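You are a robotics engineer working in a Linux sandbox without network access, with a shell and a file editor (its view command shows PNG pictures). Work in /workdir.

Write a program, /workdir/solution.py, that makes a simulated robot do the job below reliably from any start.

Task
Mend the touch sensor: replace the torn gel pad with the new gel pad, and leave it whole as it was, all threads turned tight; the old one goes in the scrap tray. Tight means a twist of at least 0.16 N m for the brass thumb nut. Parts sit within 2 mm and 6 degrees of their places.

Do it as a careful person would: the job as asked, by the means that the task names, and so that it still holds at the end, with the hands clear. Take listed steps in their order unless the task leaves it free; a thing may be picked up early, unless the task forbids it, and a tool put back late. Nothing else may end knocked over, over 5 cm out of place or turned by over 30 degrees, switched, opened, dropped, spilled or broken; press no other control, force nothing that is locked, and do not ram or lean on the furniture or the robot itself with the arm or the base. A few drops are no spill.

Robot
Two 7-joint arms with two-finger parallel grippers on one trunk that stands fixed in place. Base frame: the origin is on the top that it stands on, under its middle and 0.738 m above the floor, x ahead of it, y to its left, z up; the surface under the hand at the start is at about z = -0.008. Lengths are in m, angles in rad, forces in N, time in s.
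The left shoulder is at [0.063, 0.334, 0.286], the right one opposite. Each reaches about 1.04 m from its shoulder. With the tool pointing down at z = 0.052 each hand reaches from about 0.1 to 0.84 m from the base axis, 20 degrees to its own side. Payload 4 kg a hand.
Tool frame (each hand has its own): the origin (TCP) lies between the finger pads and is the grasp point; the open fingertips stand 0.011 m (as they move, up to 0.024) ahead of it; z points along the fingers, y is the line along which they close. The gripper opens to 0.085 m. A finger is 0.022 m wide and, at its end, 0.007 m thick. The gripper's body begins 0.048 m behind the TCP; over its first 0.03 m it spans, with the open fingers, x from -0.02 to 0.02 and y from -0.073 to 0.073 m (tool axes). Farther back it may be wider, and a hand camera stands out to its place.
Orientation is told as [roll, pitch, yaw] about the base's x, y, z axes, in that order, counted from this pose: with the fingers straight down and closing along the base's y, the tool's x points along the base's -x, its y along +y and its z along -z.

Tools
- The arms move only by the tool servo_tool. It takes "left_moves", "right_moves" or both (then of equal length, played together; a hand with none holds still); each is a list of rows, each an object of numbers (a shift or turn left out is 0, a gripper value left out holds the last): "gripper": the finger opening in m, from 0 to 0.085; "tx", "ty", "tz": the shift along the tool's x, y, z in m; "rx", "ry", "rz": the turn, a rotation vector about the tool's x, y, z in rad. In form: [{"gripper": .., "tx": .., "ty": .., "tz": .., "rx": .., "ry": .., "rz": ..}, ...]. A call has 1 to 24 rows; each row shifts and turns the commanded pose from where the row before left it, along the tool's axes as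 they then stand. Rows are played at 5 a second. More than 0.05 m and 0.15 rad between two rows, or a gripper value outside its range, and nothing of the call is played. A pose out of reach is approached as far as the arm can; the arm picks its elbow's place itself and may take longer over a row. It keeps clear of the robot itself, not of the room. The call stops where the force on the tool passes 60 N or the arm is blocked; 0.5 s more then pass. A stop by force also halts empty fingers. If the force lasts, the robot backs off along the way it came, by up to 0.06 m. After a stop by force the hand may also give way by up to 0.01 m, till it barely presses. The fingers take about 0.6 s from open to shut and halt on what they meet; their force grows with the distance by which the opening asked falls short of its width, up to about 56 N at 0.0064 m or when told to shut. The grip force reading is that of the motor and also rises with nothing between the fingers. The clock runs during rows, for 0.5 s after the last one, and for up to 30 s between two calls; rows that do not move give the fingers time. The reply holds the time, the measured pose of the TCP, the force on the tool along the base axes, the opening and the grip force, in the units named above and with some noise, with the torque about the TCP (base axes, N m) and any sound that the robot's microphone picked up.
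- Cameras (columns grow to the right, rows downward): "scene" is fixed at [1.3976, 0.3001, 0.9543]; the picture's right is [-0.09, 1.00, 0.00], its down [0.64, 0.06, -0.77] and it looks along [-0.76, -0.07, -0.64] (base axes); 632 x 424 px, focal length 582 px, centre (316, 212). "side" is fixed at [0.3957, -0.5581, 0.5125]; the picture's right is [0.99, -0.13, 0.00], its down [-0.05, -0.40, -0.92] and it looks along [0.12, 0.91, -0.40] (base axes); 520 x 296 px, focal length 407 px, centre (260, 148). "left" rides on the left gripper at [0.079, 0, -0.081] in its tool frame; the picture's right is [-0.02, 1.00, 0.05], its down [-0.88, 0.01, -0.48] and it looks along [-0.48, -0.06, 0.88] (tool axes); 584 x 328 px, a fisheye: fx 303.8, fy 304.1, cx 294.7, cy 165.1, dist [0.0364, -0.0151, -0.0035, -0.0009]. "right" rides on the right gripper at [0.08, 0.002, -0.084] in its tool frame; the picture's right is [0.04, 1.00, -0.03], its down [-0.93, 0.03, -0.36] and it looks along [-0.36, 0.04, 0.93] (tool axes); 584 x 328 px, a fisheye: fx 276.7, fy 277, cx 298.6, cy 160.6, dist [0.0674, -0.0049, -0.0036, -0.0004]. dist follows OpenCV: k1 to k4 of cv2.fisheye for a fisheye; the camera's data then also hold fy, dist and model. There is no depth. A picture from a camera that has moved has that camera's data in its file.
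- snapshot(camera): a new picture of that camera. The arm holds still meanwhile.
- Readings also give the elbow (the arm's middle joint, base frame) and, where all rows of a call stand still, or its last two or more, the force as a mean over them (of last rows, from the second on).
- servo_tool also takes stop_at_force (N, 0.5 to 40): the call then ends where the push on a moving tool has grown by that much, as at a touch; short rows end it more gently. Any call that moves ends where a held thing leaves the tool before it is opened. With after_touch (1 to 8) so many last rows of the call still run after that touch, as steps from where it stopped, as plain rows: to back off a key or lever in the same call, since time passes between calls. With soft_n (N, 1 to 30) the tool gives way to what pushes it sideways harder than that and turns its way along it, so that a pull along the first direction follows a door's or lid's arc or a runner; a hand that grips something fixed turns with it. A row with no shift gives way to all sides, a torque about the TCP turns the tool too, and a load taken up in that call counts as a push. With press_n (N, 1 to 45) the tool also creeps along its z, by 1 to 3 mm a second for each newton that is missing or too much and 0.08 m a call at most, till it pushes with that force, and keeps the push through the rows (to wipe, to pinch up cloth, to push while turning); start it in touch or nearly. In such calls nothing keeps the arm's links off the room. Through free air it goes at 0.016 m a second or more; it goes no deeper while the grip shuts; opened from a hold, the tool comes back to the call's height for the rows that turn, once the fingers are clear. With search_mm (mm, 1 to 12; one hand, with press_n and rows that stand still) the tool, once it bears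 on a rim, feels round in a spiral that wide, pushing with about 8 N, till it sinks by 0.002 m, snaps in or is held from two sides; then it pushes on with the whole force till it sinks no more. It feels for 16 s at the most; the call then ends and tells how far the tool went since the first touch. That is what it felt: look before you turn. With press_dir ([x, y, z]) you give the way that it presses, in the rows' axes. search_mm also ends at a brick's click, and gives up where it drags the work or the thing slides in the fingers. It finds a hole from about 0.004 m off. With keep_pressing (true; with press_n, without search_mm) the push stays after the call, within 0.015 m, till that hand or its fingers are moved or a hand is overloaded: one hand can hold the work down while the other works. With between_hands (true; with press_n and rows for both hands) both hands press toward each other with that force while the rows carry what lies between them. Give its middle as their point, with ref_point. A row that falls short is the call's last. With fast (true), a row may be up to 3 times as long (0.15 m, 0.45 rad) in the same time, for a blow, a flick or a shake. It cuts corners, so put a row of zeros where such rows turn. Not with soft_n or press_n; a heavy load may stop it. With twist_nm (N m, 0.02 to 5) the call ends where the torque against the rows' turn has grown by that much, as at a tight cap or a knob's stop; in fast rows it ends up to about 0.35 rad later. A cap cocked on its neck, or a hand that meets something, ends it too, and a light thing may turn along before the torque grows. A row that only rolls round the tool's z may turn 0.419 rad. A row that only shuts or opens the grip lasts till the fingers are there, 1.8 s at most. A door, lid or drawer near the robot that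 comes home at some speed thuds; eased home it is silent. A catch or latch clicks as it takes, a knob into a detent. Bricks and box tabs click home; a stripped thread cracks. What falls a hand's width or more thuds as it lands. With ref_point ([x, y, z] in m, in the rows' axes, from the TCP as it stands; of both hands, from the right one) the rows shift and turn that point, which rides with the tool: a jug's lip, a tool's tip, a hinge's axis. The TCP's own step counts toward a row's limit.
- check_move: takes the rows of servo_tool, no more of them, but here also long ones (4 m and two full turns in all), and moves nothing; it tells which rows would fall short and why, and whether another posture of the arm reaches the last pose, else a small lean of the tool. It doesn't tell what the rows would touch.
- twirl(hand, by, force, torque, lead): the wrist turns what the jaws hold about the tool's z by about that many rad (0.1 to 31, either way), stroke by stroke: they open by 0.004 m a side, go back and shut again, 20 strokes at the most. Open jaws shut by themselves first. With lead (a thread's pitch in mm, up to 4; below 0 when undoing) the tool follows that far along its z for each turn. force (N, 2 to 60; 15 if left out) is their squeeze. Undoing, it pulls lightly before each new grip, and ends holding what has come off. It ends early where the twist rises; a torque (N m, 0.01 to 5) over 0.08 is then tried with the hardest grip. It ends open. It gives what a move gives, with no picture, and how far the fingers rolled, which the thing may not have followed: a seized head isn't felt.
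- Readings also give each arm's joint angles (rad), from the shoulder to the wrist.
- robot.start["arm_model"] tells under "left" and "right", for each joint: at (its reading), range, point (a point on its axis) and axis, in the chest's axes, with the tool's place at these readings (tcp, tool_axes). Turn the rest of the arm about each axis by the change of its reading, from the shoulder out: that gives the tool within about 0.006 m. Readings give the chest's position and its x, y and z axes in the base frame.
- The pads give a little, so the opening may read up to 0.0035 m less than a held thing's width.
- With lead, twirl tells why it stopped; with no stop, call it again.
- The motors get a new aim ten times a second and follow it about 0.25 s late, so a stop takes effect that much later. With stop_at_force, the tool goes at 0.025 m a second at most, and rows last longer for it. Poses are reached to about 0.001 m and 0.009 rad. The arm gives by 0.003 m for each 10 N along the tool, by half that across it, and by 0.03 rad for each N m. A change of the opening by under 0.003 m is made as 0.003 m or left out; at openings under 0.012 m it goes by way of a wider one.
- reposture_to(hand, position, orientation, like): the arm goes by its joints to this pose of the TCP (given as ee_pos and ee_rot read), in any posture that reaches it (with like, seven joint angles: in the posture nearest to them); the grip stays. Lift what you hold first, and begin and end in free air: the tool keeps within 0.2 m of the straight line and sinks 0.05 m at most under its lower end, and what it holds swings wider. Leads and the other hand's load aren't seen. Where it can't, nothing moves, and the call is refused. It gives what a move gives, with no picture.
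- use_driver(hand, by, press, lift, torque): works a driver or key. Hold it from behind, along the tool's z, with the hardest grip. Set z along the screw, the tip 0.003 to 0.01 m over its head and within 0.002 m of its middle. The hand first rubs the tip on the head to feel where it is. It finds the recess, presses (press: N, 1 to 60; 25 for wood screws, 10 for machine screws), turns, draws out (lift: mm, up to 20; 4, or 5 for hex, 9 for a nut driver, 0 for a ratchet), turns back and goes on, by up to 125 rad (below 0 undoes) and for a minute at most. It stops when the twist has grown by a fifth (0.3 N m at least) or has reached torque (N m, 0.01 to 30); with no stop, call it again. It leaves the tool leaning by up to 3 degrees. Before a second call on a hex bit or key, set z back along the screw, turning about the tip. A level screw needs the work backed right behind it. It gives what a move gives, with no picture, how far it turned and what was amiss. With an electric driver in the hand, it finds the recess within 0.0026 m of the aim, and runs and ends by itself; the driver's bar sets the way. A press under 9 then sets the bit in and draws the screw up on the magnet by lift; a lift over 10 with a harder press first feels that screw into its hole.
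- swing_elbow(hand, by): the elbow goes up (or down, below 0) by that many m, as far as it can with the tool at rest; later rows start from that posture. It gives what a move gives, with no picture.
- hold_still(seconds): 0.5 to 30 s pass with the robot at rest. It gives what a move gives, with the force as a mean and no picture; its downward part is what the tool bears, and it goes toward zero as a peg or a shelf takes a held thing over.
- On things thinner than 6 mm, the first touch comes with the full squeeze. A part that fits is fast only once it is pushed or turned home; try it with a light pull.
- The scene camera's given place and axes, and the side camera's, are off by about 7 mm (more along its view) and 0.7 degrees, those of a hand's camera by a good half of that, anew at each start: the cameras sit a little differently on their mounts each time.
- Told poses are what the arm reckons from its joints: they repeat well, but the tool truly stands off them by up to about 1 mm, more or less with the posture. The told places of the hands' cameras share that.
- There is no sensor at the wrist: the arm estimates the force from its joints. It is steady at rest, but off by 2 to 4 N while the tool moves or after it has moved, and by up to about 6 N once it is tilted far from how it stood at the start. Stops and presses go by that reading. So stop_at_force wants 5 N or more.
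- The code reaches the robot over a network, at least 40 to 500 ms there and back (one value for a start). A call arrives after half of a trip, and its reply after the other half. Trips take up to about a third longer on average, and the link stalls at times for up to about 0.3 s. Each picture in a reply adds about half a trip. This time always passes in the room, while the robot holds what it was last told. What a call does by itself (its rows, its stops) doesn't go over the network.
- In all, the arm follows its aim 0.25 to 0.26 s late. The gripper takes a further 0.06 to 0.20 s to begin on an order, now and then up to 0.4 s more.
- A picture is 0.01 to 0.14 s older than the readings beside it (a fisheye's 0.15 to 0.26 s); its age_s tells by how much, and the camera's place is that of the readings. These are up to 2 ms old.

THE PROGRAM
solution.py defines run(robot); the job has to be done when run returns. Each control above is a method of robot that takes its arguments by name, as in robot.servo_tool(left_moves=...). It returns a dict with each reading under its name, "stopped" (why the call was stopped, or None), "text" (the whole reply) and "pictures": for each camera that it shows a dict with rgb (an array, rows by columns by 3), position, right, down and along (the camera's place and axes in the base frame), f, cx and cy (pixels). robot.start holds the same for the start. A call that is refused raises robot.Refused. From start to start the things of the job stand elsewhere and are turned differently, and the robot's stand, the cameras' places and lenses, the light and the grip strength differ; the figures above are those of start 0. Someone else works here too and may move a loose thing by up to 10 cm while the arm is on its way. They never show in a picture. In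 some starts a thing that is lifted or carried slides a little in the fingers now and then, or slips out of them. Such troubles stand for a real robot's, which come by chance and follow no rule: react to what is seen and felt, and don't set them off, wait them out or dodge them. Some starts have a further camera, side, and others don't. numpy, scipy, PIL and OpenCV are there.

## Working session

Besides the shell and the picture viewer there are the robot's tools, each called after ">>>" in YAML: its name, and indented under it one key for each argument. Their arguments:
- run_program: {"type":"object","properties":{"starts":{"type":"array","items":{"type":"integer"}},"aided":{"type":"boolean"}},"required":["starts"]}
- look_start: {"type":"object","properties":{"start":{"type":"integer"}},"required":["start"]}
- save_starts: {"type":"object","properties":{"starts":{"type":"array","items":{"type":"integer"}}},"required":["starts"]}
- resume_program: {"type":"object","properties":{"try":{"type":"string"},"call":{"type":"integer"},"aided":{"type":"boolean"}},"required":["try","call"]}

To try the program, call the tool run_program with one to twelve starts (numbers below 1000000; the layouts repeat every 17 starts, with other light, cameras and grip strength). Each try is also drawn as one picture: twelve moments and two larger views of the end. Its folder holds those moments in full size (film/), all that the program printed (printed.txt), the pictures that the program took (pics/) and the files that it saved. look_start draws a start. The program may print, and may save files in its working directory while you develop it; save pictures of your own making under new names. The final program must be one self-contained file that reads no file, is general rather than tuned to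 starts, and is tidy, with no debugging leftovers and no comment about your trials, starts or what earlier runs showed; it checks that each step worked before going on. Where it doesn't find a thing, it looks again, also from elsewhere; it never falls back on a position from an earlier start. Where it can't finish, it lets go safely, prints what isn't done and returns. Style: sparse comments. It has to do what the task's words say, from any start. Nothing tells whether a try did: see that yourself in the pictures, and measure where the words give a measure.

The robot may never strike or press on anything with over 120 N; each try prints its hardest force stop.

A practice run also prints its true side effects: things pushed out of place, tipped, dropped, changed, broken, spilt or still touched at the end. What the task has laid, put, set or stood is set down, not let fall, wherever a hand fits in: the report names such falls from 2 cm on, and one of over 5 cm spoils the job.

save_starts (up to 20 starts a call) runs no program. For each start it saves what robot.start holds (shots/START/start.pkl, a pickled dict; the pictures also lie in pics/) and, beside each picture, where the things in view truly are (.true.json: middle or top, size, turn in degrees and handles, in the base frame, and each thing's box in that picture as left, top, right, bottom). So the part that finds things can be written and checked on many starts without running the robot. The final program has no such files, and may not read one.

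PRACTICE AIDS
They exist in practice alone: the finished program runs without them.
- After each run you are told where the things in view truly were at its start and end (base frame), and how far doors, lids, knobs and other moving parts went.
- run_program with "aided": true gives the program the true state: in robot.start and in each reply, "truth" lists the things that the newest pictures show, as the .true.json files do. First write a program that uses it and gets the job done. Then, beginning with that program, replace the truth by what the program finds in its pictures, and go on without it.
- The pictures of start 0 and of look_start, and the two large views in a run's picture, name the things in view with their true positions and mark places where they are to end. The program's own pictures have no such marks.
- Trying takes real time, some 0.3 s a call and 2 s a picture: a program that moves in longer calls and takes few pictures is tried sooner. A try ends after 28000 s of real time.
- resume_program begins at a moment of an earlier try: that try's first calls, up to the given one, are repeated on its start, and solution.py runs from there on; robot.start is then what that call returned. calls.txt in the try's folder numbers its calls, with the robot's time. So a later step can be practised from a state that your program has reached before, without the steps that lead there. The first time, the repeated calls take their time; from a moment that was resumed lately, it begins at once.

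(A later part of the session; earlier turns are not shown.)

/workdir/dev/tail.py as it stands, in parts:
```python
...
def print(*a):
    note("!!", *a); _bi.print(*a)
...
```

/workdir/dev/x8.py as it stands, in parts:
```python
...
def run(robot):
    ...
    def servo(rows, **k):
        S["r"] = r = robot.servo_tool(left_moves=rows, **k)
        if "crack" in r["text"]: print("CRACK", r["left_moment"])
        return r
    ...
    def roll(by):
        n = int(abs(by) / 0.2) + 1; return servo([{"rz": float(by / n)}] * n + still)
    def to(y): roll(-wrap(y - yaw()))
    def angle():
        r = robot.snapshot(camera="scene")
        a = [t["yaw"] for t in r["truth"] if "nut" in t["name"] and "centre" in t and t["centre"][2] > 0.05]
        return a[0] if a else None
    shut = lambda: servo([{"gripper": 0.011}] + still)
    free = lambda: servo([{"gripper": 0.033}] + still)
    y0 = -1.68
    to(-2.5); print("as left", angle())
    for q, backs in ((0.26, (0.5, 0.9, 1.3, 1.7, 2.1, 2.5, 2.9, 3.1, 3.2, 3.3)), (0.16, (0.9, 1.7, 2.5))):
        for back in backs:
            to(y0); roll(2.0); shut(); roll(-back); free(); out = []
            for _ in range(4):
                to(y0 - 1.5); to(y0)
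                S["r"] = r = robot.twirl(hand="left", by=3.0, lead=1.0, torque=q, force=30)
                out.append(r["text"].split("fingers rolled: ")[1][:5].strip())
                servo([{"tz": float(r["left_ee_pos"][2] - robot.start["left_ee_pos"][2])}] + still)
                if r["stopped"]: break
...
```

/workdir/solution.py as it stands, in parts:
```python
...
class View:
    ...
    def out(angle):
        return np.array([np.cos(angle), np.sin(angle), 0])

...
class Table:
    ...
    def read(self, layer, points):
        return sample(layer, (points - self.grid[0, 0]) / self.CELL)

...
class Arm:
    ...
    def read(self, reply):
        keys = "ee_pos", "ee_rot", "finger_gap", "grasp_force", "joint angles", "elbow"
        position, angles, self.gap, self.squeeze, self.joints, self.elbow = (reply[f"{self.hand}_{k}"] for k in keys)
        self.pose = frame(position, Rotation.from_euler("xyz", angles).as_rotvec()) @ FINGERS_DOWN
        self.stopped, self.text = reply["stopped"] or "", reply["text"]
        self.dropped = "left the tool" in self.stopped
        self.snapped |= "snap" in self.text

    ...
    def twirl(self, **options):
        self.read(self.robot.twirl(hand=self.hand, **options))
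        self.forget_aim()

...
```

>>> resume_program:
  try: "046_start226"
  call: 380
  aided: true

```text
start 226: the program ran to its end; ended at 2116 s after 413 calls; force stops 0; side effects: the hand isn't clear of ts pad; picture: runs/048_start226/film.png
truly, at the start (base frame, m): new gel pad middle [0.549, 0.465, 0.006], turned 112.0 degrees; dust hood middle [0.447, 0.285, 0.076], turned 47.0 degrees; scrap tray top [0.368, 0.054, -0.002], turned 71.0 degrees; leaflet middle [0.304, 0.542, 0.135], turned 49.0 degrees; scrap tray middle [0.368, 0.054, 0.008], turned 71.0 degrees
truly, at the end (base frame, m): new gel pad middle [0.447, 0.286, 0.06], turned -133.0 degrees; light ring middle [0.447, 0.285, 0.056], turned 47.0 degrees; clamp plate middle [0.447, 0.285, 0.064], turned 47.0 degrees; brass thumb nut middle [0.537, 0.39, 0.002], turned 62.0 degrees; brass thumb nut middle [0.474, 0.315, 0.076], turned -21.0 degrees; dust hood middle [0.177, 0.029, 0.029], turned -88.0 degrees; torn gel pad middle [0.368, 0.054, 0.01], turned -49.0 degrees; scrap tray top [0.369, 0.054, -0.002], turned 71.0 degrees; leaflet middle [0.304, 0.542, 0.135], turned 49.0 degrees; scrap tray middle [0.369, 0.054, 0.008], turned 71.0 degrees
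back 3.1 ['3.002', '1.03'] angle -19.0 the twist at the wri
std 0.26 back 3.2 ['3.002', '0.367'] angle -18.0 the twist at the wri
std 0.26 back 3.3 ['3.002', '0.314'] angle -18.0 the twist at the wri
std 0.16 back 0.9 ['0.733'] angle -5.0 the twist at the wri
std 0.16 back 1.7 ['1.606'] angle -7.0 the twist at the wri
std 0.16 back 2.5 ['2.374'] angle -16.0 the twist at the wri
cal [(7.0, 0.02), (None, 0.05), (4.0, 0.09), (None, 0.09), (1.0, 0.17), (None, -0.02), (-3.0, -0.09), (None, -0.06), (-6.0, 0.02), (None, 0.09), (-6.0, -0.2), (None, 0.06), (-7.0, 0.18), (None, 0.08), (-9.0, 0.21), (None, 0.18), (-11.0, 0.27), (None, 0.43), (-13.0, 0.28), (None, 0.39), (-15.0, 0.36), (None, 0.33), (-17.0, 0.12), (None, 0.17), (-18.0, 0.33), (None, 0.2), (-18.0, 0.09), (None, 0.32), (-19.0, 0.28), (None, -0.01), (-19.0, 0.32), (None, 0.21), (-19.0, 0.13), (None, 0.16)]
cal [(6.0, 0.0), (None, -0.01), (2.0, 0.02), (None, 0.1), (-1.0, 0.13), (None, 0.09), (-4.0, 0.07), (None, 0.08), (-6.0, 0.12), (None, -0.15), (-6.0, -0.06), (None, -0.04), (-7.0, 0.06), (None, 0.09), (-9.0, 0.19), (None, 0.05), (-11.0, -0.05), (None, 0.16), (-13.0, 0.43), (None, 0.31), (-15.0, 0.15), (None, 0.24), (-17.0, 0.54), (None, 0.28), (-18.0, 0.47), (None, 0.21), (-19.0, 0.31), (None, 0.12), (-19.0, 0.31), (None, 0.37), (-19.0, -0.01), (None, 0.25), (-19.0, 0.02), (None, -0.06)]
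cal [(6.0, 0.04), (None, 0.15), (3.0, 0.06), (None, 0.05), (-1.0, -0.02), (None, 0.01), (-4.0, 0.15), (None, 0.02), (-6.0, -0.01), (None, -0.04), (-6.0, 0.03), (None, 0.2), (-7.0, 0.08), (None, -0.04), (-9.0, 0.04), (None, 0.02), (-11.0, 0.09), (None, 0.05), (-13.0, -0.03), (None, 0.16), (-15.0, 0.17), (None, 0.42), (-17.0, 0.47), (None, 0.17), (-18.0, 0.33), (None, 0.13), (-18.0, 0.34), (None, 0.23), (-19.0, 0.2), (None, -0.09), (-19.0, 0.09), (None, -0.19), (-19.0, -0.11), (None, -0.3)]
cal [(6.0, -0.08), (None, 0.02), (3.0, 0.07), (None, 0.16), (-1.0, 0.2), (None, 0.25), (-4.0, 0.11), (None, 0.23), (-6.0, 0.15), (None, 0.09), (-6.0, 0.05), (None, 0.2), (-7.0, 0.01), (None, -0.02), (-9.0, 0.05), (None, 0.03), (-11.0, 0.14), (None, -0.13), (-13.0, -0.1), (None, 0.12), (-15.0, -0.04), (None, 0.01), (-17.0, 0.32), (None, 0.37), (-18.0, 0.02), (None, 0.29), (-18.0, 0.12), (None, 0.1), (-19.0, 0.28), (None, 0.1), (-19.0, -0.01), (None, -0.13), (-19.0, 0.04), (None, 0.03)]
over 0.35 the twist at the wrist rose to the torque asked for False -19.0
over 0.5 None False -20.0
over 0.7 None False -20.0
over 1.0 None False -21.0
```

>>> resume_program:
  try: "046_start243"
  call: 475
  aided: true

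```text
start 243: the program ran to its end; ended at 2234 s after 399 calls; force stops 0; side effects: the hand isn't clear of ts clamp; picture: runs/049_start243/film.png
truly, at the start (base frame, m): new gel pad middle [0.549, 0.465, 0.006], turned 112.0 degrees; dust hood middle [0.447, 0.285, 0.076], turned 47.0 degrees; scrap tray top [0.368, 0.054, -0.002], turned 71.0 degrees; leaflet middle [0.304, 0.542, 0.135], turned 49.0 degrees; scrap tray middle [0.368, 0.054, 0.008], turned 71.0 degrees
truly, at the end (base frame, m): new gel pad middle [0.446, 0.285, 0.06], turned -133.0 degrees; light ring middle [0.447, 0.285, 0.056], turned 47.0 degrees; clamp plate middle [0.447, 0.285, 0.064], turned 47.0 degrees; brass thumb nut middle [0.537, 0.39, 0.002], turned 63.0 degrees; brass thumb nut middle [0.474, 0.315, 0.076], turned -56.0 degrees; dust hood middle [0.176, 0.03, 0.029], turned -88.0 degrees; torn gel pad middle [0.367, 0.053, 0.01], turned -49.0 degrees; scrap tray top [0.368, 0.054, -0.002], turned 71.0 degrees; leaflet middle [0.304, 0.542, 0.135], turned 49.0 degrees; scrap tray middle [0.368, 0.054, 0.008], turned 71.0 degrees
1.0 the twist at the wri
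std 0.26 back 3.3 ['3.002', '0.192'] angle -10.0 the twist at the wri
std 0.16 back 0.9 ['0.716'] angle -7.0 the twist at the wri
std 0.16 back 1.7 ['1.623'] angle -7.0 the twist at the wri
std 0.16 back 2.5 ['2.391'] angle -8.0 the twist at the wri
cal [(31.0, 0.0), (None, 0.0), (27.0, -0.09), (None, -0.02), (24.0, -0.02), (None, 0.01), (20.0, 0.07), (None, 0.02), (17.0, 0.04), (None, -0.03), (14.0, -0.05), (None, 0.09), (10.0, 0.01), (None, 0.08), (7.0, 0.13), (None, 0.03), (3.0, 0.05), (None, -0.01), (0.0, 0.08), (None, -0.08), (-4.0, 0.27), (None, 0.05), (-7.0, 0.18), (None, -0.16), (-10.0, -0.36), (None, 0.16), (-13.0, 0.21), (None, 0.24), (-16.0, 0.01), (None, -0.28), (-19.0, -0.15), (None, 0.03), (-21.0, 0.14), (None, 0.1)]
cal [(15.0, -0.02), (None, 0.0), (12.0, 0.05), (None, 0.12), (9.0, 0.04), (None, 0.1), (5.0, 0.08), (None, 0.08), (2.0, 0.0), (None, 0.04), (-2.0, -0.06), (None, 0.09), (-5.0, -0.13), (None, 0.09), (-8.0, -0.21), (None, -0.04), (-11.0, -0.17), (None, -0.19), (-15.0, -0.29), (None, -0.09), (-18.0, -0.21), (None, 0.23), (-21.0, 0.12), (None, -0.24), (-24.0, 0.24), (None, -0.16), (-27.0, 0.07), (None, 0.54), (-30.0, 0.14), (None, 0.23), (-33.0, -0.11), (None, 0.57), (-36.0, -0.15), (None, -0.09)]
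cal [(2.0, 0.01), (None, -0.06), (-2.0, -0.02), (None, 0.3), (-5.0, 0.17), (None, 0.17), (-8.0, 0.09), (None, 0.31), (-11.0, -0.02), (None, -0.01), (-14.0, 0.37), (None, -0.28), (-17.0, 0.36), (None, 0.28), (-19.0, 0.29), (None, 0.07), (-21.0, -0.39), (None, -0.27), (-23.0, -0.13), (None, -0.02), (-25.0, 0.08), (None, 0.01), (-26.0, 0.0), (None, 0.35), (-27.0, 0.22), (None, 0.16), (-29.0, 0.28), (None, 0.65), (-31.0, 0.25), (None, 0.06), (-34.0, 0.05), (None, 0.12), (-36.0, 0.25), (None, -0.05)]
cal [(2.0, 0.01), (None, -0.15), (-2.0, 0.05), (None, 0.11), (-5.0, 0.25), (None, -0.15), (-8.0, 0.25), (None, -0.03), (-11.0, 0.01), (None, 0.18), (-14.0, 0.4), (None, 0.12), (-17.0, -0.09), (None, 0.37), (-19.0, 0.32), (None, -0.08), (-21.0, 0.25), (None, -0.06), (-23.0, 0.23), (None, 0.38), (-25.0, 0.33), (None, -0.05), (-26.0, 0.02), (None, 0.19), (-27.0, 0.46), (None, 0.11), (-29.0, 0.32), (None, 0.29), (-31.0, 0.71), (None, 0.78)]
over 0.35 the twist at the wrist rose to the torque asked for False -34.0
over 0.5 the twist at the wrist rose to the torque asked for False -39.0
over 0.7 the twist at the wrist rose to the torque asked for False -51.0
over 1.0 the twist at the wrist rose to the torque asked for False -56.0
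```

```bash
cd /workdir && cp /tmp/final_047.py solution.py; ls runs | tail -2
```

```text
048_start226
049_start243
```

```bash
cd /workdir; cmp solution.py /tmp/final_047.py && echo final; for r in 048_start226 049_start243; do echo $r; grep -v '^cal' runs/$r/printed.txt | cut -c1-90; done; python3 - <<'EOF'
import numpy as np
for r in ('048_start226','049_start243'):
    A=[];M=[]
    for l in open(f'/workdir/runs/{r}/printed.txt'):
        if l.startswith('cal'):
            row=eval(l[4:]); k=[i for i,(a,_) in enumerate(row) if a is not None]
            A+=list(np.interp(range(len(row)),k,[row[i][0] for i in k])); M+=[m for _,m in row]
    A,M=np.array(A),np.array(M); print(r)
    for lo in range(8,-40,-4):
        s=(A>lo-4)&(A<=lo)
        if s.any(): print(f'  {lo:4d}..{lo-4:4d} n={s.sum():2d} mean {M[s].mean():.2f} +- {M[s].std()/np.sqrt(s.sum()):.2f} sd {M[s].std():.2f}')
EOF
```

```text
final
048_start226
as left -20.0
std 0.26 back 0.5 ['0.471'] angle -18.0 the twist at the wri
std 0.26 back 0.9 ['0.733'] angle -12.0 the twist at the wri
std 0.26 back 1.3 ['1.204'] angle -15.0 the twist at the wri
std 0.26 back 1.7 ['1.606'] angle -15.0 the twist at the wri
std 0.26 back 2.1 ['3.002', '0.017'] angle -19.0 the twist at the wri
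std 0.26 back 2.5 ['3.002', '0.0\ns'] angle -19.0 the twist at the wri
std 0.26 back 2.9 ['2.391'] angle -15.0 the twist at the wri
std 0.26 back 3.1 ['3.002', '1.03'] angle -19.0 the twist at the wri
std 0.26 back 3.2 ['3.002', '0.367'] angle -18.0 the twist at the wri
std 0.26 back 3.3 ['3.002', '0.314'] angle -18.0 the twist at the wri
std 0.16 back 0.9 ['0.733'] angle -5.0 the twist at the wri
std 0.16 back 1.7 ['1.606'] angle -7.0 the twist at the wri
std 0.16 back 2.5 ['2.374'] angle -16.0 the twist at the wri
over 0.35 the twist at the wrist rose to the torque asked for False -19.0
over 0.5 None False -20.0
over 0.7 None False -20.0
over 1.0 None False -21.0
049_start243
as left -23.0
std 0.26 back 0.5 ['0.192'] angle -12.0 the twist at the wri
std 0.26 back 0.9 ['0.716'] angle -10.0 the twist at the wri
std 0.26 back 1.3 ['1.326'] angle -21.0 the twist at the wri
std 0.26 back 1.7 ['1.204'] angle -14.0 the twist at the wri
std 0.26 back 2.1 ['2.112'] angle -25.0 the twist at the wri
std 0.26 back 2.5 ['2.112'] angle -20.0 the twist at the wri
std 0.26 back 2.9 ['2.391'] angle -13.0 the twist at the wri
std 0.26 back 3.1 ['3.002', '0.017'] angle -11.0 the twist at the wri
std 0.26 back 3.2 ['3.002', '0.035'] angle -11.0 the twist at the wri
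std 0.26 back 3.3 ['3.002', '0.192'] angle -10.0 the twist at the wri
std 0.16 back 0.9 ['0.716'] angle -7.0 the twist at the wri
std 0.16 back 1.7 ['1.623'] angle -7.0 the twist at the wri
std 0.16 back 2.5 ['2.391'] angle -8.0 the twist at the wri
over 0.35 the twist at the wrist rose to the torque asked for False -34.0
over 0.5 the twist at the wrist rose to the torque asked for False -39.0
over 0.7 the twist at the wrist rose to the torque asked for False -51.0
over 1.0 the twist at the wrist rose to the torque asked for False -56.0
048_start226
     8..   4 n= 7 mean 0.03 +- 0.02 sd 0.06
     4..   0 n=10 mean 0.08 +- 0.02 sd 0.05
     0..  -4 n= 8 mean 0.07 +- 0.04 sd 0.11
    -4..  -8 n=27 mean 0.05 +- 0.02 sd 0.10
    -8.. -12 n=16 mean 0.08 +- 0.02 sd 0.09
   -12.. -16 n=16 mean 0.17 +- 0.04 sd 0.18
   -16.. -20 n=52 mean 0.17 +- 0.02 sd 0.18
049_start243
     8..   4 n= 4 mean 0.09 +- 0.02 sd 0.04
     4..   0 n= 6 mean 0.02 +- 0.01 sd 0.03
     0..  -4 n=11 mean 0.03 +- 0.04 sd 0.12
    -4..  -8 n= 9 mean 0.10 +- 0.05 sd 0.14
    -8.. -12 n=12 mean -0.01 +- 0.05 sd 0.19
   -12.. -16 n=10 mean 0.07 +- 0.08 sd 0.24
   -16.. -20 n=12 mean 0.09 +- 0.07 sd 0.23
   -20.. -24 n=13 mean -0.02 +- 0.05 sd 0.19
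   -24.. -28 n=15 mean 0.14 +- 0.05 sd 0.18
   -28.. -32 n=12 mean 0.37 +- 0.06 sd 0.22
   -32.. -36 n= 5 mean 0.14 +- 0.10 sd 0.23
   -36.. -40 n= 4 mean -0.01 +- 0.08 sd 0.15
```

```bash
cd /workdir && python3 - <<'EOF'
s=open('dev/x8.py').read()
s=s[:s.index('    for q, backs')]+'''    def tw(by, q, force):
        to(y0 - 1.5); to(y0)
        S["r"] = r = robot.twirl(hand="left", by=by, lead=1.0, torque=q, force=force)
        servo([{"tz": float(r["left_ee_pos"][2] - robot.start["left_ee_pos"][2])}] + still)
        to(-2.5)
        return (q, r["text"].split("fingers rolled: ")[1].split()[0], (r["stopped"] or "-")[:9], "crack" in r["text"], angle())
    for back in (0.7, 0.9, 1.1, 1.3, 1.7, 2.1, 0.8, 1.0):
        to(y0); roll(2.0); shut(); roll(-back); free(); out = [tw(3.0, 0.26, 30)]
        if out[-1][2] == "-": out.append(tw(3.0, 0.26, 30))
        out.append(tw(1.0, 0.5, 60))
        if out[-1][2] == "-": out.append(tw(1.0, 0.26, 60))
        print(back, out)
    for q in (0.7, 1.0, 1.3, 1.6, 2.0, 3.0): print(tw(1.5, q, 60))
'''
open('dev/x9.py','w').write(s); open('solution.py','w').write(s)
EOF
```

```text
(no output)
```

>>> resume_program:
  try: "046_start243"
  call: 475
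  aided: true

```text
start 243: the program ran to its end; ended at 1958 s after 174 calls; force stops 0; side effects: the hand isn't clear of ts clamp; picture: runs/050_start243/film.png
truly, at the start (base frame, m): new gel pad middle [0.549, 0.465, 0.006], turned 112.0 degrees; dust hood middle [0.447, 0.285, 0.076], turned 47.0 degrees; scrap tray top [0.368, 0.054, -0.002], turned 71.0 degrees; leaflet middle [0.304, 0.542, 0.135], turned 49.0 degrees; scrap tray middle [0.368, 0.054, 0.008], turned 71.0 degrees
truly, at the end (base frame, m): new gel pad middle [0.447, 0.285, 0.06], turned -133.0 degrees; light ring middle [0.447, 0.285, 0.056], turned 47.0 degrees; clamp plate middle [0.447, 0.285, 0.064], turned 47.0 degrees; brass thumb nut middle [0.537, 0.39, 0.002], turned 63.0 degrees; brass thumb nut middle [0.474, 0.315, 0.076], turned -74.0 degrees; dust hood middle [0.176, 0.03, 0.029], turned -88.0 degrees; torn gel pad middle [0.367, 0.053, 0.01], turned -49.0 degrees; scrap tray top [0.368, 0.054, -0.002], turned 71.0 degrees; leaflet middle [0.304, 0.542, 0.135], turned 49.0 degrees; scrap tray middle [0.368, 0.054, 0.008], turned 71.0 degrees
as left -23.0
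0.7 [(0.26, '0.489', 'the twist', False, -24.0), (0.5, '0.017', 'the twist', False, -27.0)]
0.9 [(0.26, '0.541', 'the twist', False, -11.0), (0.5, '0.017', 'the twist', False, -28.0)]
1.1 [(0.26, '0.733', 'the twist', False, -11.0), (0.5, '0.122', 'the twist', False, -37.0)]
1.3 [(0.26, '0.716', 'the twist', False, -11.0), (0.5, '0.262', 'the twist', False, -40.0)]
1.7 [(0.26, '1.204', 'the twist', False, -23.0), (0.5, '0.017', 'the twist', False, -27.0)]
2.1 [(0.26, '1.606', 'the twist', False, -12.0), (0.5, '0.175', 'the twist', False, -31.0)]
0.8 [(0.26, '0.367', 'the twist', False, -13.0), (0.5, '0.017', 'the twist', False, -27.0)]
1.0 [(0.26, '0.559', 'the twist', False, -11.0), (0.5, '0.017', 'the twist', False, -23.0)]
(0.7, '0.017', 'the twist', False, -34.0)
(1.0, '0.262', 'the twist', False, -45.0)
(1.3, '1.501', '-', False, -64.0)
(1.6, '1.501', '-', False, -68.0)
(2.0, '1.501', '-', False, -72.0)
(3.0, '1.501', '-', False, -74.0)
```

```bash
cd /workdir && cp /tmp/final_047.py solution.py; cat runs/050*/printed.txt
```

```text
as left -23.0
0.7 [(0.26, '0.489', 'the twist', False, -24.0), (0.5, '0.017', 'the twist', False, -27.0)]
0.9 [(0.26, '0.541', 'the twist', False, -11.0), (0.5, '0.017', 'the twist', False, -28.0)]
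1.1 [(0.26, '0.733', 'the twist', False, -11.0), (0.5, '0.122', 'the twist', False, -37.0)]
1.3 [(0.26, '0.716', 'the twist', False, -11.0), (0.5, '0.262', 'the twist', False, -40.0)]
1.7 [(0.26, '1.204', 'the twist', False, -23.0), (0.5, '0.017', 'the twist', False, -27.0)]
2.1 [(0.26, '1.606', 'the twist', False, -12.0), (0.5, '0.175', 'the twist', False, -31.0)]
0.8 [(0.26, '0.367', 'the twist', False, -13.0), (0.5, '0.017', 'the twist', False, -27.0)]
1.0 [(0.26, '0.559', 'the twist', False, -11.0), (0.5, '0.017', 'the twist', False, -23.0)]
(0.7, '0.017', 'the twist', False, -34.0)
(1.0, '0.262', 'the twist', False, -45.0)
(1.3, '1.501', '-', False, -64.0)
(1.6, '1.501', '-', False, -68.0)
(2.0, '1.501', '-', False, -72.0)
(3.0, '1.501', '-', False, -74.0)
```

```bash
cd /workdir; cat src/h_job.py; grep -n "TIGHT\|STROKE" src/*.py
```

```text
# ---------------------------------------------------------------- the repair

class Repair(Bench):
    def __init__(self, robot):
        super().__init__(robot)
        self.failed_grasps = []

    def tool_poses(self, goals, grasp):
        """The tool's (cost, pose) for each (cost, pose) of a part in that grasp, if in reach and above the table."""
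        hand = self.hand_points([grasp.pose], grasp.width + PLAY)
        poses = ((cost + self.arm.strain(goal @ grasp.pose), goal @ grasp.pose) for cost, goal in goals
                 if (hand @ goal[2, :3]).min() + goal[2, 3] > self.ground - MM)
        return [(cost, pose) for cost, pose in poses if np.isfinite(cost)]

    def destination(self, part, goals, grasp):
        return next(self.attainable(self.tool_poses(goals, grasp), grasp.width + PLAY, part), None)

    def plan(self, part, goals):
        """A grasp that serves both where the part lies and at one of the goals, or None."""
        turns = all_round(24)[:12] if part.kind == "nut" else [0]
        alike, options = [(0, part.pose @ level((0, 0, 0), turn)) for turn in turns], []
        to_seat = any(apart(goal, part.seat) < MM for _, goal in goals)

        def tried(pose):
            return sum(apart(pose, T) < 0.012 and turn_between(pose, T) < 0.3 for T in self.failed_grasps)

        def hindrance(option):
            grasp, *ends = option
            best = (next(self.clear_poses(end, grasp.width + PLAY, part), [np.inf])[0] for end in ends)
            return sum(best) - sum(map(least_cost, ends))

        for grasp in part.grasps(to_turn=part.on_stud or part.kind == "nut" and to_seat):
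            here = [(cost + 4 * tried(pose), pose) for cost, pose in self.tool_poses(alike, grasp)]
            there = here and self.tool_poses(goals, grasp)
            if there:
                options.append((grasp.cost + least_cost(here) + least_cost(there), (grasp, here, there)))
        for _, (grasp, here, _) in itertools.islice(best_first(options, hindrance), 400):
            pose = next(self.attainable(here, grasp.width + PLAY, part), None)
            if pose is not None and self.destination(part, goals, grasp) is not None:
                part.pose = pose @ inv(grasp.pose)
                return grasp
        return None

    # ------------------------------------------------------------ goals

    def laid(self, part, spots):
        if not part.toppled:
            return spots
        tipping = 0.85 * np.arctan2(*part.size[1:])
        steady = [posture for posture in part.postures() if not tipping < tilt_of(posture) < 1.5]
        return [(cost, spot @ posture @ level((0, 0, 0), turn))
                for posture in steady for turn in all_round(2) for cost, spot in spots]

    def table_spots(self, part):
        """A toppled part that the wrist cannot right in one go is best laid with its top away from the shoulder."""
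        def awkwardness(pose):
            away = (pose[:3, 3] - self.arm.shoulder)[:2]
            return 50 * tilt_of(pose) + (tilt_of(pose) > 0.8) * (40 - 3 * pose[:2, 2] @ away / norm(away))

        return [(cost + awkwardness(pose), pose) for cost, pose in self.laid(part, self.free_spots(part))]

    def tray_spots(self, part):
        pose, size = self.tray
        return self.laid(part, [(20 * abs(x), pose @ level((x, 0, 0), yaw))
                                for x in (0, -size[0] / 6, size[0] / 6) for yaw in all_round(12)])

    def seats(self, part):
        """None for a part that lies askew: it is laid flat first."""
        return [(0 if part.small else 2.5 * turn, part.seat @ level((0, 0, 0), turn))
                for turn in all_round(12 if part.kind == "nut" else 2) if part.flat]

    def set_aside(self, part):
        return part.flat and part.pose[2, 3] < self.ground + 0.03 and apart(part.pose, self.base.pose) > 0.05

    def in_tray(self, part):
        pose, size = self.tray
        points = apply(inv(pose) @ part.pose, part.body)
        return (np.abs(points[:, :2]) < size / 2).all() and points[:, 2].min() < 0.006

    def installed(self, part):
        return part.seated and (part.fastened or part.kind not in ("nut", "hood"))

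    # ------------------------------------------------------------ handling

    @property
    def carried(self):
        return self.arm.pose @ inv(self.grasp.pose)

    def inspect(self, part, grasp):
        """Look at a part that lies flat from just above that grasp, and correct its pose."""
        if not part.flat:
            return
        gap, others = min(0.085, grasp.width + 0.03), self.solids(part)
        stations = (raised(part.pose @ grasp.pose, dz) for dz in (0.06, 0.045, 0.08, 0.03))
        above = next(self.attainable(self.in_reach(stations), gap), None)
        part.strayed = True
        if above is None:
            raise Trouble("there is no room to look at it")
        self.go(above, gap)
        view = self.arm.view()
        poses = [fit_part([view], part, part.pose, others, free=(2,) if part.on_stud else FLAT, reaches=reaches)
                 for reaches in ((3, 2, 2), (8, 5, 3, 2), (16, 10, 5, 3, 2))]
        scores = [agreement(view, part, pose, others) - 0.03 * k for k, pose in enumerate(poses)]
        pose = poses[np.argmax(scores)]
        note("inspect", part.name, np.round(scores, 2), pose[:3, 3], np.round((inv(part.pose) @ pose)[:3, 3] / MM, 1), round(np.degrees(yaw_of(inv(part.pose) @ pose)), 1))
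        if max(scores) < 0.65 or not self.right_one(view, part, pose):
            raise Trouble("it is not seen where it should be")
        part.pose, part.strayed = pose, False

    def holds(self, grasp):
        return self.arm.squeeze > 8 and abs(self.arm.gap - grasp.width) < 3 * MM

    def withdrawn(self, part, pose):
        """The tool drawn off the part: straight back from the hollow hood, else upward along the finger pads."""
        return frame(-0.05 * pose[:3, 2] if part is self.hood else 0.04 * (UP - pose[2, 1] * pose[:3, 1])) @ pose

    def pick(self, part, grasp):
        arm, screwed, pose = self.arm, part.on_stud, part.pose @ grasp.pose
        if screwed:
            pose = self.over_stud(part, yaw_of(pose), 5.5 * MM)
        self.go(self.withdrawn(part, pose), grasp.width + PLAY)
        part.strayed, part.fastened = True, False
        self.failed_grasps.append(pose)
        with self.heading_for(pose):
            if arm.touch_down(pose, step=5 * MM, beyond=0) and arm.pose[2, 3] > pose[2, 3] + 2 * MM:
                raise self.bumped()
        if screwed:
            self.unscrew(part)
        arm.grip(grasp.width - BITE)
        note("   grip", arm.gap, arm.squeeze, grasp.width, np.round((inv(pose) @ arm.pose)[:3, 3] / MM, 1), "twist", round(arm.twist(pose), 2), round(lean_of(pose), 2), round(slant_of(pose), 2), np.round(grasp.pose[:3, 3] / MM))
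        if not self.holds(grasp):
            part.missed += [] if part.seated else [part.pose]
            raise Trouble("the fingers missed it")
        self.failed_grasps, part.missed = [], []
        in_hand = inv(grasp.pose)
        if not screwed:
            in_hand[[0, 2], 3] = (inv(arm.pose) @ part.pose)[[0, 2], 3]
        self.held, self.grasp = part, grasp._replace(pose=inv(in_hand))

    def lift(self):
        if apart(self.arm.pose, self.base.pose) > 0.06:
            self.arm.move(raised(self.arm.aim, 0.03), step=0.01)
        elif not self.arm.pull_up(0.03, tries=4):
            raise Trouble("it is stuck")

    def carry(self, goals, hover):
        """Take the held part to above the best of the goals; gives the tool's pose at the goal."""
        pose = self.destination(self.held, goals, self.grasp)
        if pose is None:
            raise Trouble("its place is out of reach")
        self.go(raised(pose, hover))
        return pose

    def release(self, pose):
        """Let go of the part, which has come to rest with the tool near that pose."""
        part, arm, self.held = self.held, self.arm, None
        part.pose = pose @ inv(self.grasp.pose)
        part.pose[:2, 3] = self.carried[:2, 3]
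        arm.grip(self.grasp.width + PLAY)
        arm.move(self.withdrawn(part, arm.aim), step=0.01)

    def set_down(self, pose):
        if not self.arm.touch_down(pose):
            raise Trouble("nothing bears it there")
        early = self.arm.pose[2, 3] - pose[2, 3] - 6.5 * MM
        if early > 0 and early > self.sag():
            raise self.bumped()
        self.release(pose)

    def put_aside(self, part, spots=None):
        self.lift()
        self.set_down(self.carry(spots or self.table_spots(part), 0.025))

    def put_in_tray(self, part):
        self.lift()
        pose = self.carry(self.tray_spots(part), 0.04)
        if not tray_shown(self.arm.view(), *self.tray, grown(part.solids(self.carried), 0.005)):
            self.find_tray()
            pose = self.carry(self.tray_spots(part), 0.04)
        self.set_down(pose)

    def sag(self):
        """How much lower the held part is seen in the fingers than it was taken; infinite if it lies askew."""
        arm, part, others = self.arm, self.held, self.solids()
        view, start = arm.view(), self.carried
        if part.kind == "nut":
            start = start @ level((0, 0, 0), yaw_of(self.grasp.pose))
        poses = [fit_part([view], part, start, others, free=(0, 2), reaches=reaches)
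                 for reaches in ((3, 2, 2), (8, 5, 3, 2), (20, 12, 6, 3, 2))]
        scores = [agreement(view, part, pose, others) - 0.04 * k for k, pose in enumerate(poses)]
        aside, _, up = (inv(start) @ poses[np.argmax(scores)])[:3, 3]
        note("   in hand", np.round(scores, 2), round(aside / MM, 1), round(up / MM, 1))
        return -up if self.holds(self.grasp) and max(scores) > 0.45 and abs(aside) < 3 * MM else np.inf

    def put_on_seat(self, part):
        arm = self.arm
        self.lift()
        stud_top = tops(self.nuts[0].seat[None, :3, 3], self.solids())[0]
        pose = self.carry(self.seats(part), stud_top + 0.015 - part.seat[2, 3])
        if self.sag() > (3 * MM if part.small else part.proud):
            raise Trouble("it lies badly in the fingers")
        arm.snapped = False
        doubtful = part.proud - 2.2 * MM * (part.kind == "nut")
        arm.touch_down(pose, step=1.5 * MM, early=doubtful)
        before = np.inf
        while pose[2, 3] + doubtful < arm.pose[2, 3] < before - 1.5 * MM:
            before = arm.pose[2, 3]
            arm.press(12, search_mm=3)
        if arm.pose[2, 3] > pose[2, 3] + part.proud:
            raise Trouble("it did not go on")
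        if part.kind == "nut":
            return self.screw_on(part, pose)
        if part is self.hood:
            self.snap_on(part)
        self.release(pose)

    def snap_on(self, hood):
        arm = self.arm
        for force in (20, 34, 45):
            arm.press(force)
            if arm.snapped:
                break
        else:
            arm.servo([{"tz": 0.5 * MM}] * 5 + [{"tz": 0.0}] * 3)
        arm.press(3)
        hood.fastened = arm.snapped

    # ------------------------------------------------------------ the nuts

    def over_stud(self, nut, yaw, tips):
        """The tool's pose with the fingertips that high over the plate, where they pass over the gel."""
        return tool(nut.seat[:3, 3] + UP * (tips + tip_reach(nut.size[0])), yaw)

    def unscrew(self, nut):
        arm = self.arm
        for k in range(8):
            arm.twirl(by=-31.0, lead=-1.0, force=30 if k < 4 else 60)
            if "come off" in arm.stopped:
                return
            if "nothing" in arm.stopped:
                break
            if k or arm.stopped:
                # At the end of its thread the nut may want a firmer pull than the twirl gives.
                arm.grip(nut.size[0] - BITE)
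                if arm.pull_up(4 * MM, tries=1):
                    return
                arm.grip(nut.size[0] + 0.01)
                arm.forget_aim(strained=True)
            arm.move(self.over_stud(nut, yaw_of(arm.pose), 5.5 * MM))
        raise Trouble("it did not come off its stud")

    def screw_on(self, nut, pose):
        arm = self.arm
        # The thread is started under a light push, before the fingers first let go.
        arm.press(5, roll=1.8)
        self.held, nut.pose = None, pose @ inv(self.grasp.pose)
        arm.grip(nut.size[0] + 0.01)
        arm.forget_aim(strained=True)
        # Single strokes keep the wrist off the end of its range, where the elbow would swing down.
        wound_back = arm.bearing(nut.seat[:3, 3]) + np.pi + STROKE / 2
        for _ in range(30):
            arm.move(*arm.sweep(*(self.over_stud(nut, yaw, 7.5 * MM) for yaw in (yaw_of(arm.pose), wound_back))))
            arm.twirl(by=STROKE, lead=1.0, torque=TIGHT, force=30)
            nut.fastened = "twist" in arm.stopped
            if arm.stopped:
                break
        arm.grip(nut.size[0] + PLAY)
        arm.move(raised(arm.aim, 0.03), step=0.01)

    # ------------------------------------------------------------ the steps

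    def free_hand(self):
        """Set down whatever is still held, and rise."""
        arm, part = self.arm, self.held
        if not self.table:
            return
        for _ in range(3):
            if self.held and arm.squeeze > 8:
                with suppress(Trouble):
                    return self.put_aside(part)
        if self.held and arm.squeeze > 8:
            arm.touch_down(at_height(arm.aim, self.ground), step=3 * MM, beyond=0)
            self.release(arm.pose)
        if self.held:
            pose, self.held = self.carried, None
            part.pose = level([*pose[:2, 3], self.support(part, pose)], yaw_of(pose))
        arm.grip(arm.gap + PLAY)
        arm.raise_elbow(0.8)
        arm.move(raised(arm.aim, 0.04), step=0.01)

    def make_room(self, part):
        """Lay a loose neighbour farther from the part; tells whether there was one."""
        for other in self.parts[1:]:
            near = 0.11 + other.size[0] / 2
            if other is part or apart(other.pose, part.pose) > near or not self.set_aside(other) or self.in_tray(other):
                continue
            spots = [(cost, spot) for cost, spot in self.table_spots(other) if apart(spot, part.pose) > near + 0.01]
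            grasp = self.plan(other, spots)
            if grasp:
                self.inspect(other, grasp)
                self.pick(other, grasp)
                self.put_aside(other, spots)
                self.inspect(other, self.grasp)
                return True
        return False

    def fetch(self, part):
        """Have the other arm lay the part where the main one can take it."""
        spots = self.table_spots(part)
        self.use(next(arm for arm in self.arms if arm is not self.main_arm))
        grasp = self.plan(part, spots)
        if grasp is None:
            part.missed, part.strayed = part.missed + 2 * [part.pose], True
            raise Trouble("it cannot be grasped where it seems to lie")
        self.pick(part, grasp)
        self.put_aside(part, spots)

    def free_up(self, part):
        """For a part that offers no grasp: see if the tray has moved, else shift a neighbour, else change arms."""
        tray = self.tray[0]
        self.find_tray()
        if apart(tray, self.tray[0]) < 0.01 and not self.make_room(part):
            self.fetch(part)

    def bring(self, part, goals, put, done):
        """Move the part, until it has been set down and is seen to be where it belongs."""
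        note("=== bring", part.name, put.__name__)
        placed, looks, self.barred = False, 0, []
        for _ in range(14):
            try:
                self.use(self.main_arm)
                self.take_stock()
                if placed and done(part):
                    return
                self.arm.untangle()
                grasp, way = self.plan(part, goals(part)), put
                if grasp is None:
                    grasp, way = self.plan(part, self.table_spots(part)), self.put_aside
                if grasp is None:
                    self.free_up(part)
                    continue
                # Glare may spoil the look from above each time; the two side looks of the stocktaking then do.
                looks += 1
                if looks <= 3:
                    self.inspect(part, grasp)
                placed, looks = False, 0
                self.pick(part, grasp)
                way(part)
                placed = True
                self.inspect(part, self.grasp)
                part.strayed |= not done(part)
            except (Trouble, self.robot.Refused) as trouble:
                print(f"{part.name}: {trouble}")
                self.free_hand()
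        raise Lost(f"the {part.name} could not be brought to its place")

    def take_off(self, part):
        self.bring(part, self.table_spots, self.put_aside, self.set_aside)

    def scrap(self, part):
        self.find_tray()
        self.bring(part, self.tray_spots, self.put_in_tray, self.in_tray)
        self.find_tray()
        if not self.in_tray(part):
            part.strayed = True
            raise Trouble("the tray has been moved")

    def install(self, part):
        self.bring(part, self.seats, self.put_on_seat, self.installed)

    def steps(self):
        clamp = [*self.nuts, self.plate, self.ring]
        yield "find the sensor, the new pad and the tray", self.survey
        yield "take off the dust hood", self.take_off, self.hood
        yield "find the studs", self.measure_studs
        for part in clamp:
            yield f"take off the {part.name}", self.take_off, part
        yield "put the torn gel pad in the scrap tray", self.scrap, self.torn
        for part in (self.new, *clamp[::-1], self.hood):
            yield f"fit the {part.name}", self.install, part

    def persist(self, name, step, *parts):
        for _ in range(3):
            try:
                return step(*parts)
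            except (Trouble, self.robot.Refused) as trouble:
                print(f"Trying to {name}: {trouble}")
                self.free_hand()
        raise Lost(f"it was not possible to {name}")


def run(robot):
    job = Repair(robot)
    steps = list(job.steps())
    try:
        while steps:
            job.persist(*steps[0])
            steps.pop(0)
        print("The sensor is mended, and the torn pad is in the scrap tray.")
    except (Lost, Trouble, robot.Refused) as reason:
        print(f"Stopped: {reason}. Not done: {'; '.join(step[0] for step in steps)}.")
    try:
        job.free_hand()
        for arm in job.arms:
            arm.stow()
    except (Trouble, robot.Refused) as reason:
        print(f"The hands could not be drawn back: {reason}.")
src/a_geom.py:17:TIGHT, STROKE = 0.26, 3.0  # N m asked of a nut, and rad that it is turned in one grip
src/h_job.py:260:        wound_back = arm.bearing(nut.seat[:3, 3]) + np.pi + STROKE / 2
src/h_job.py:263:            arm.twirl(by=STROKE, lead=1.0, torque=TIGHT, force=30)
```

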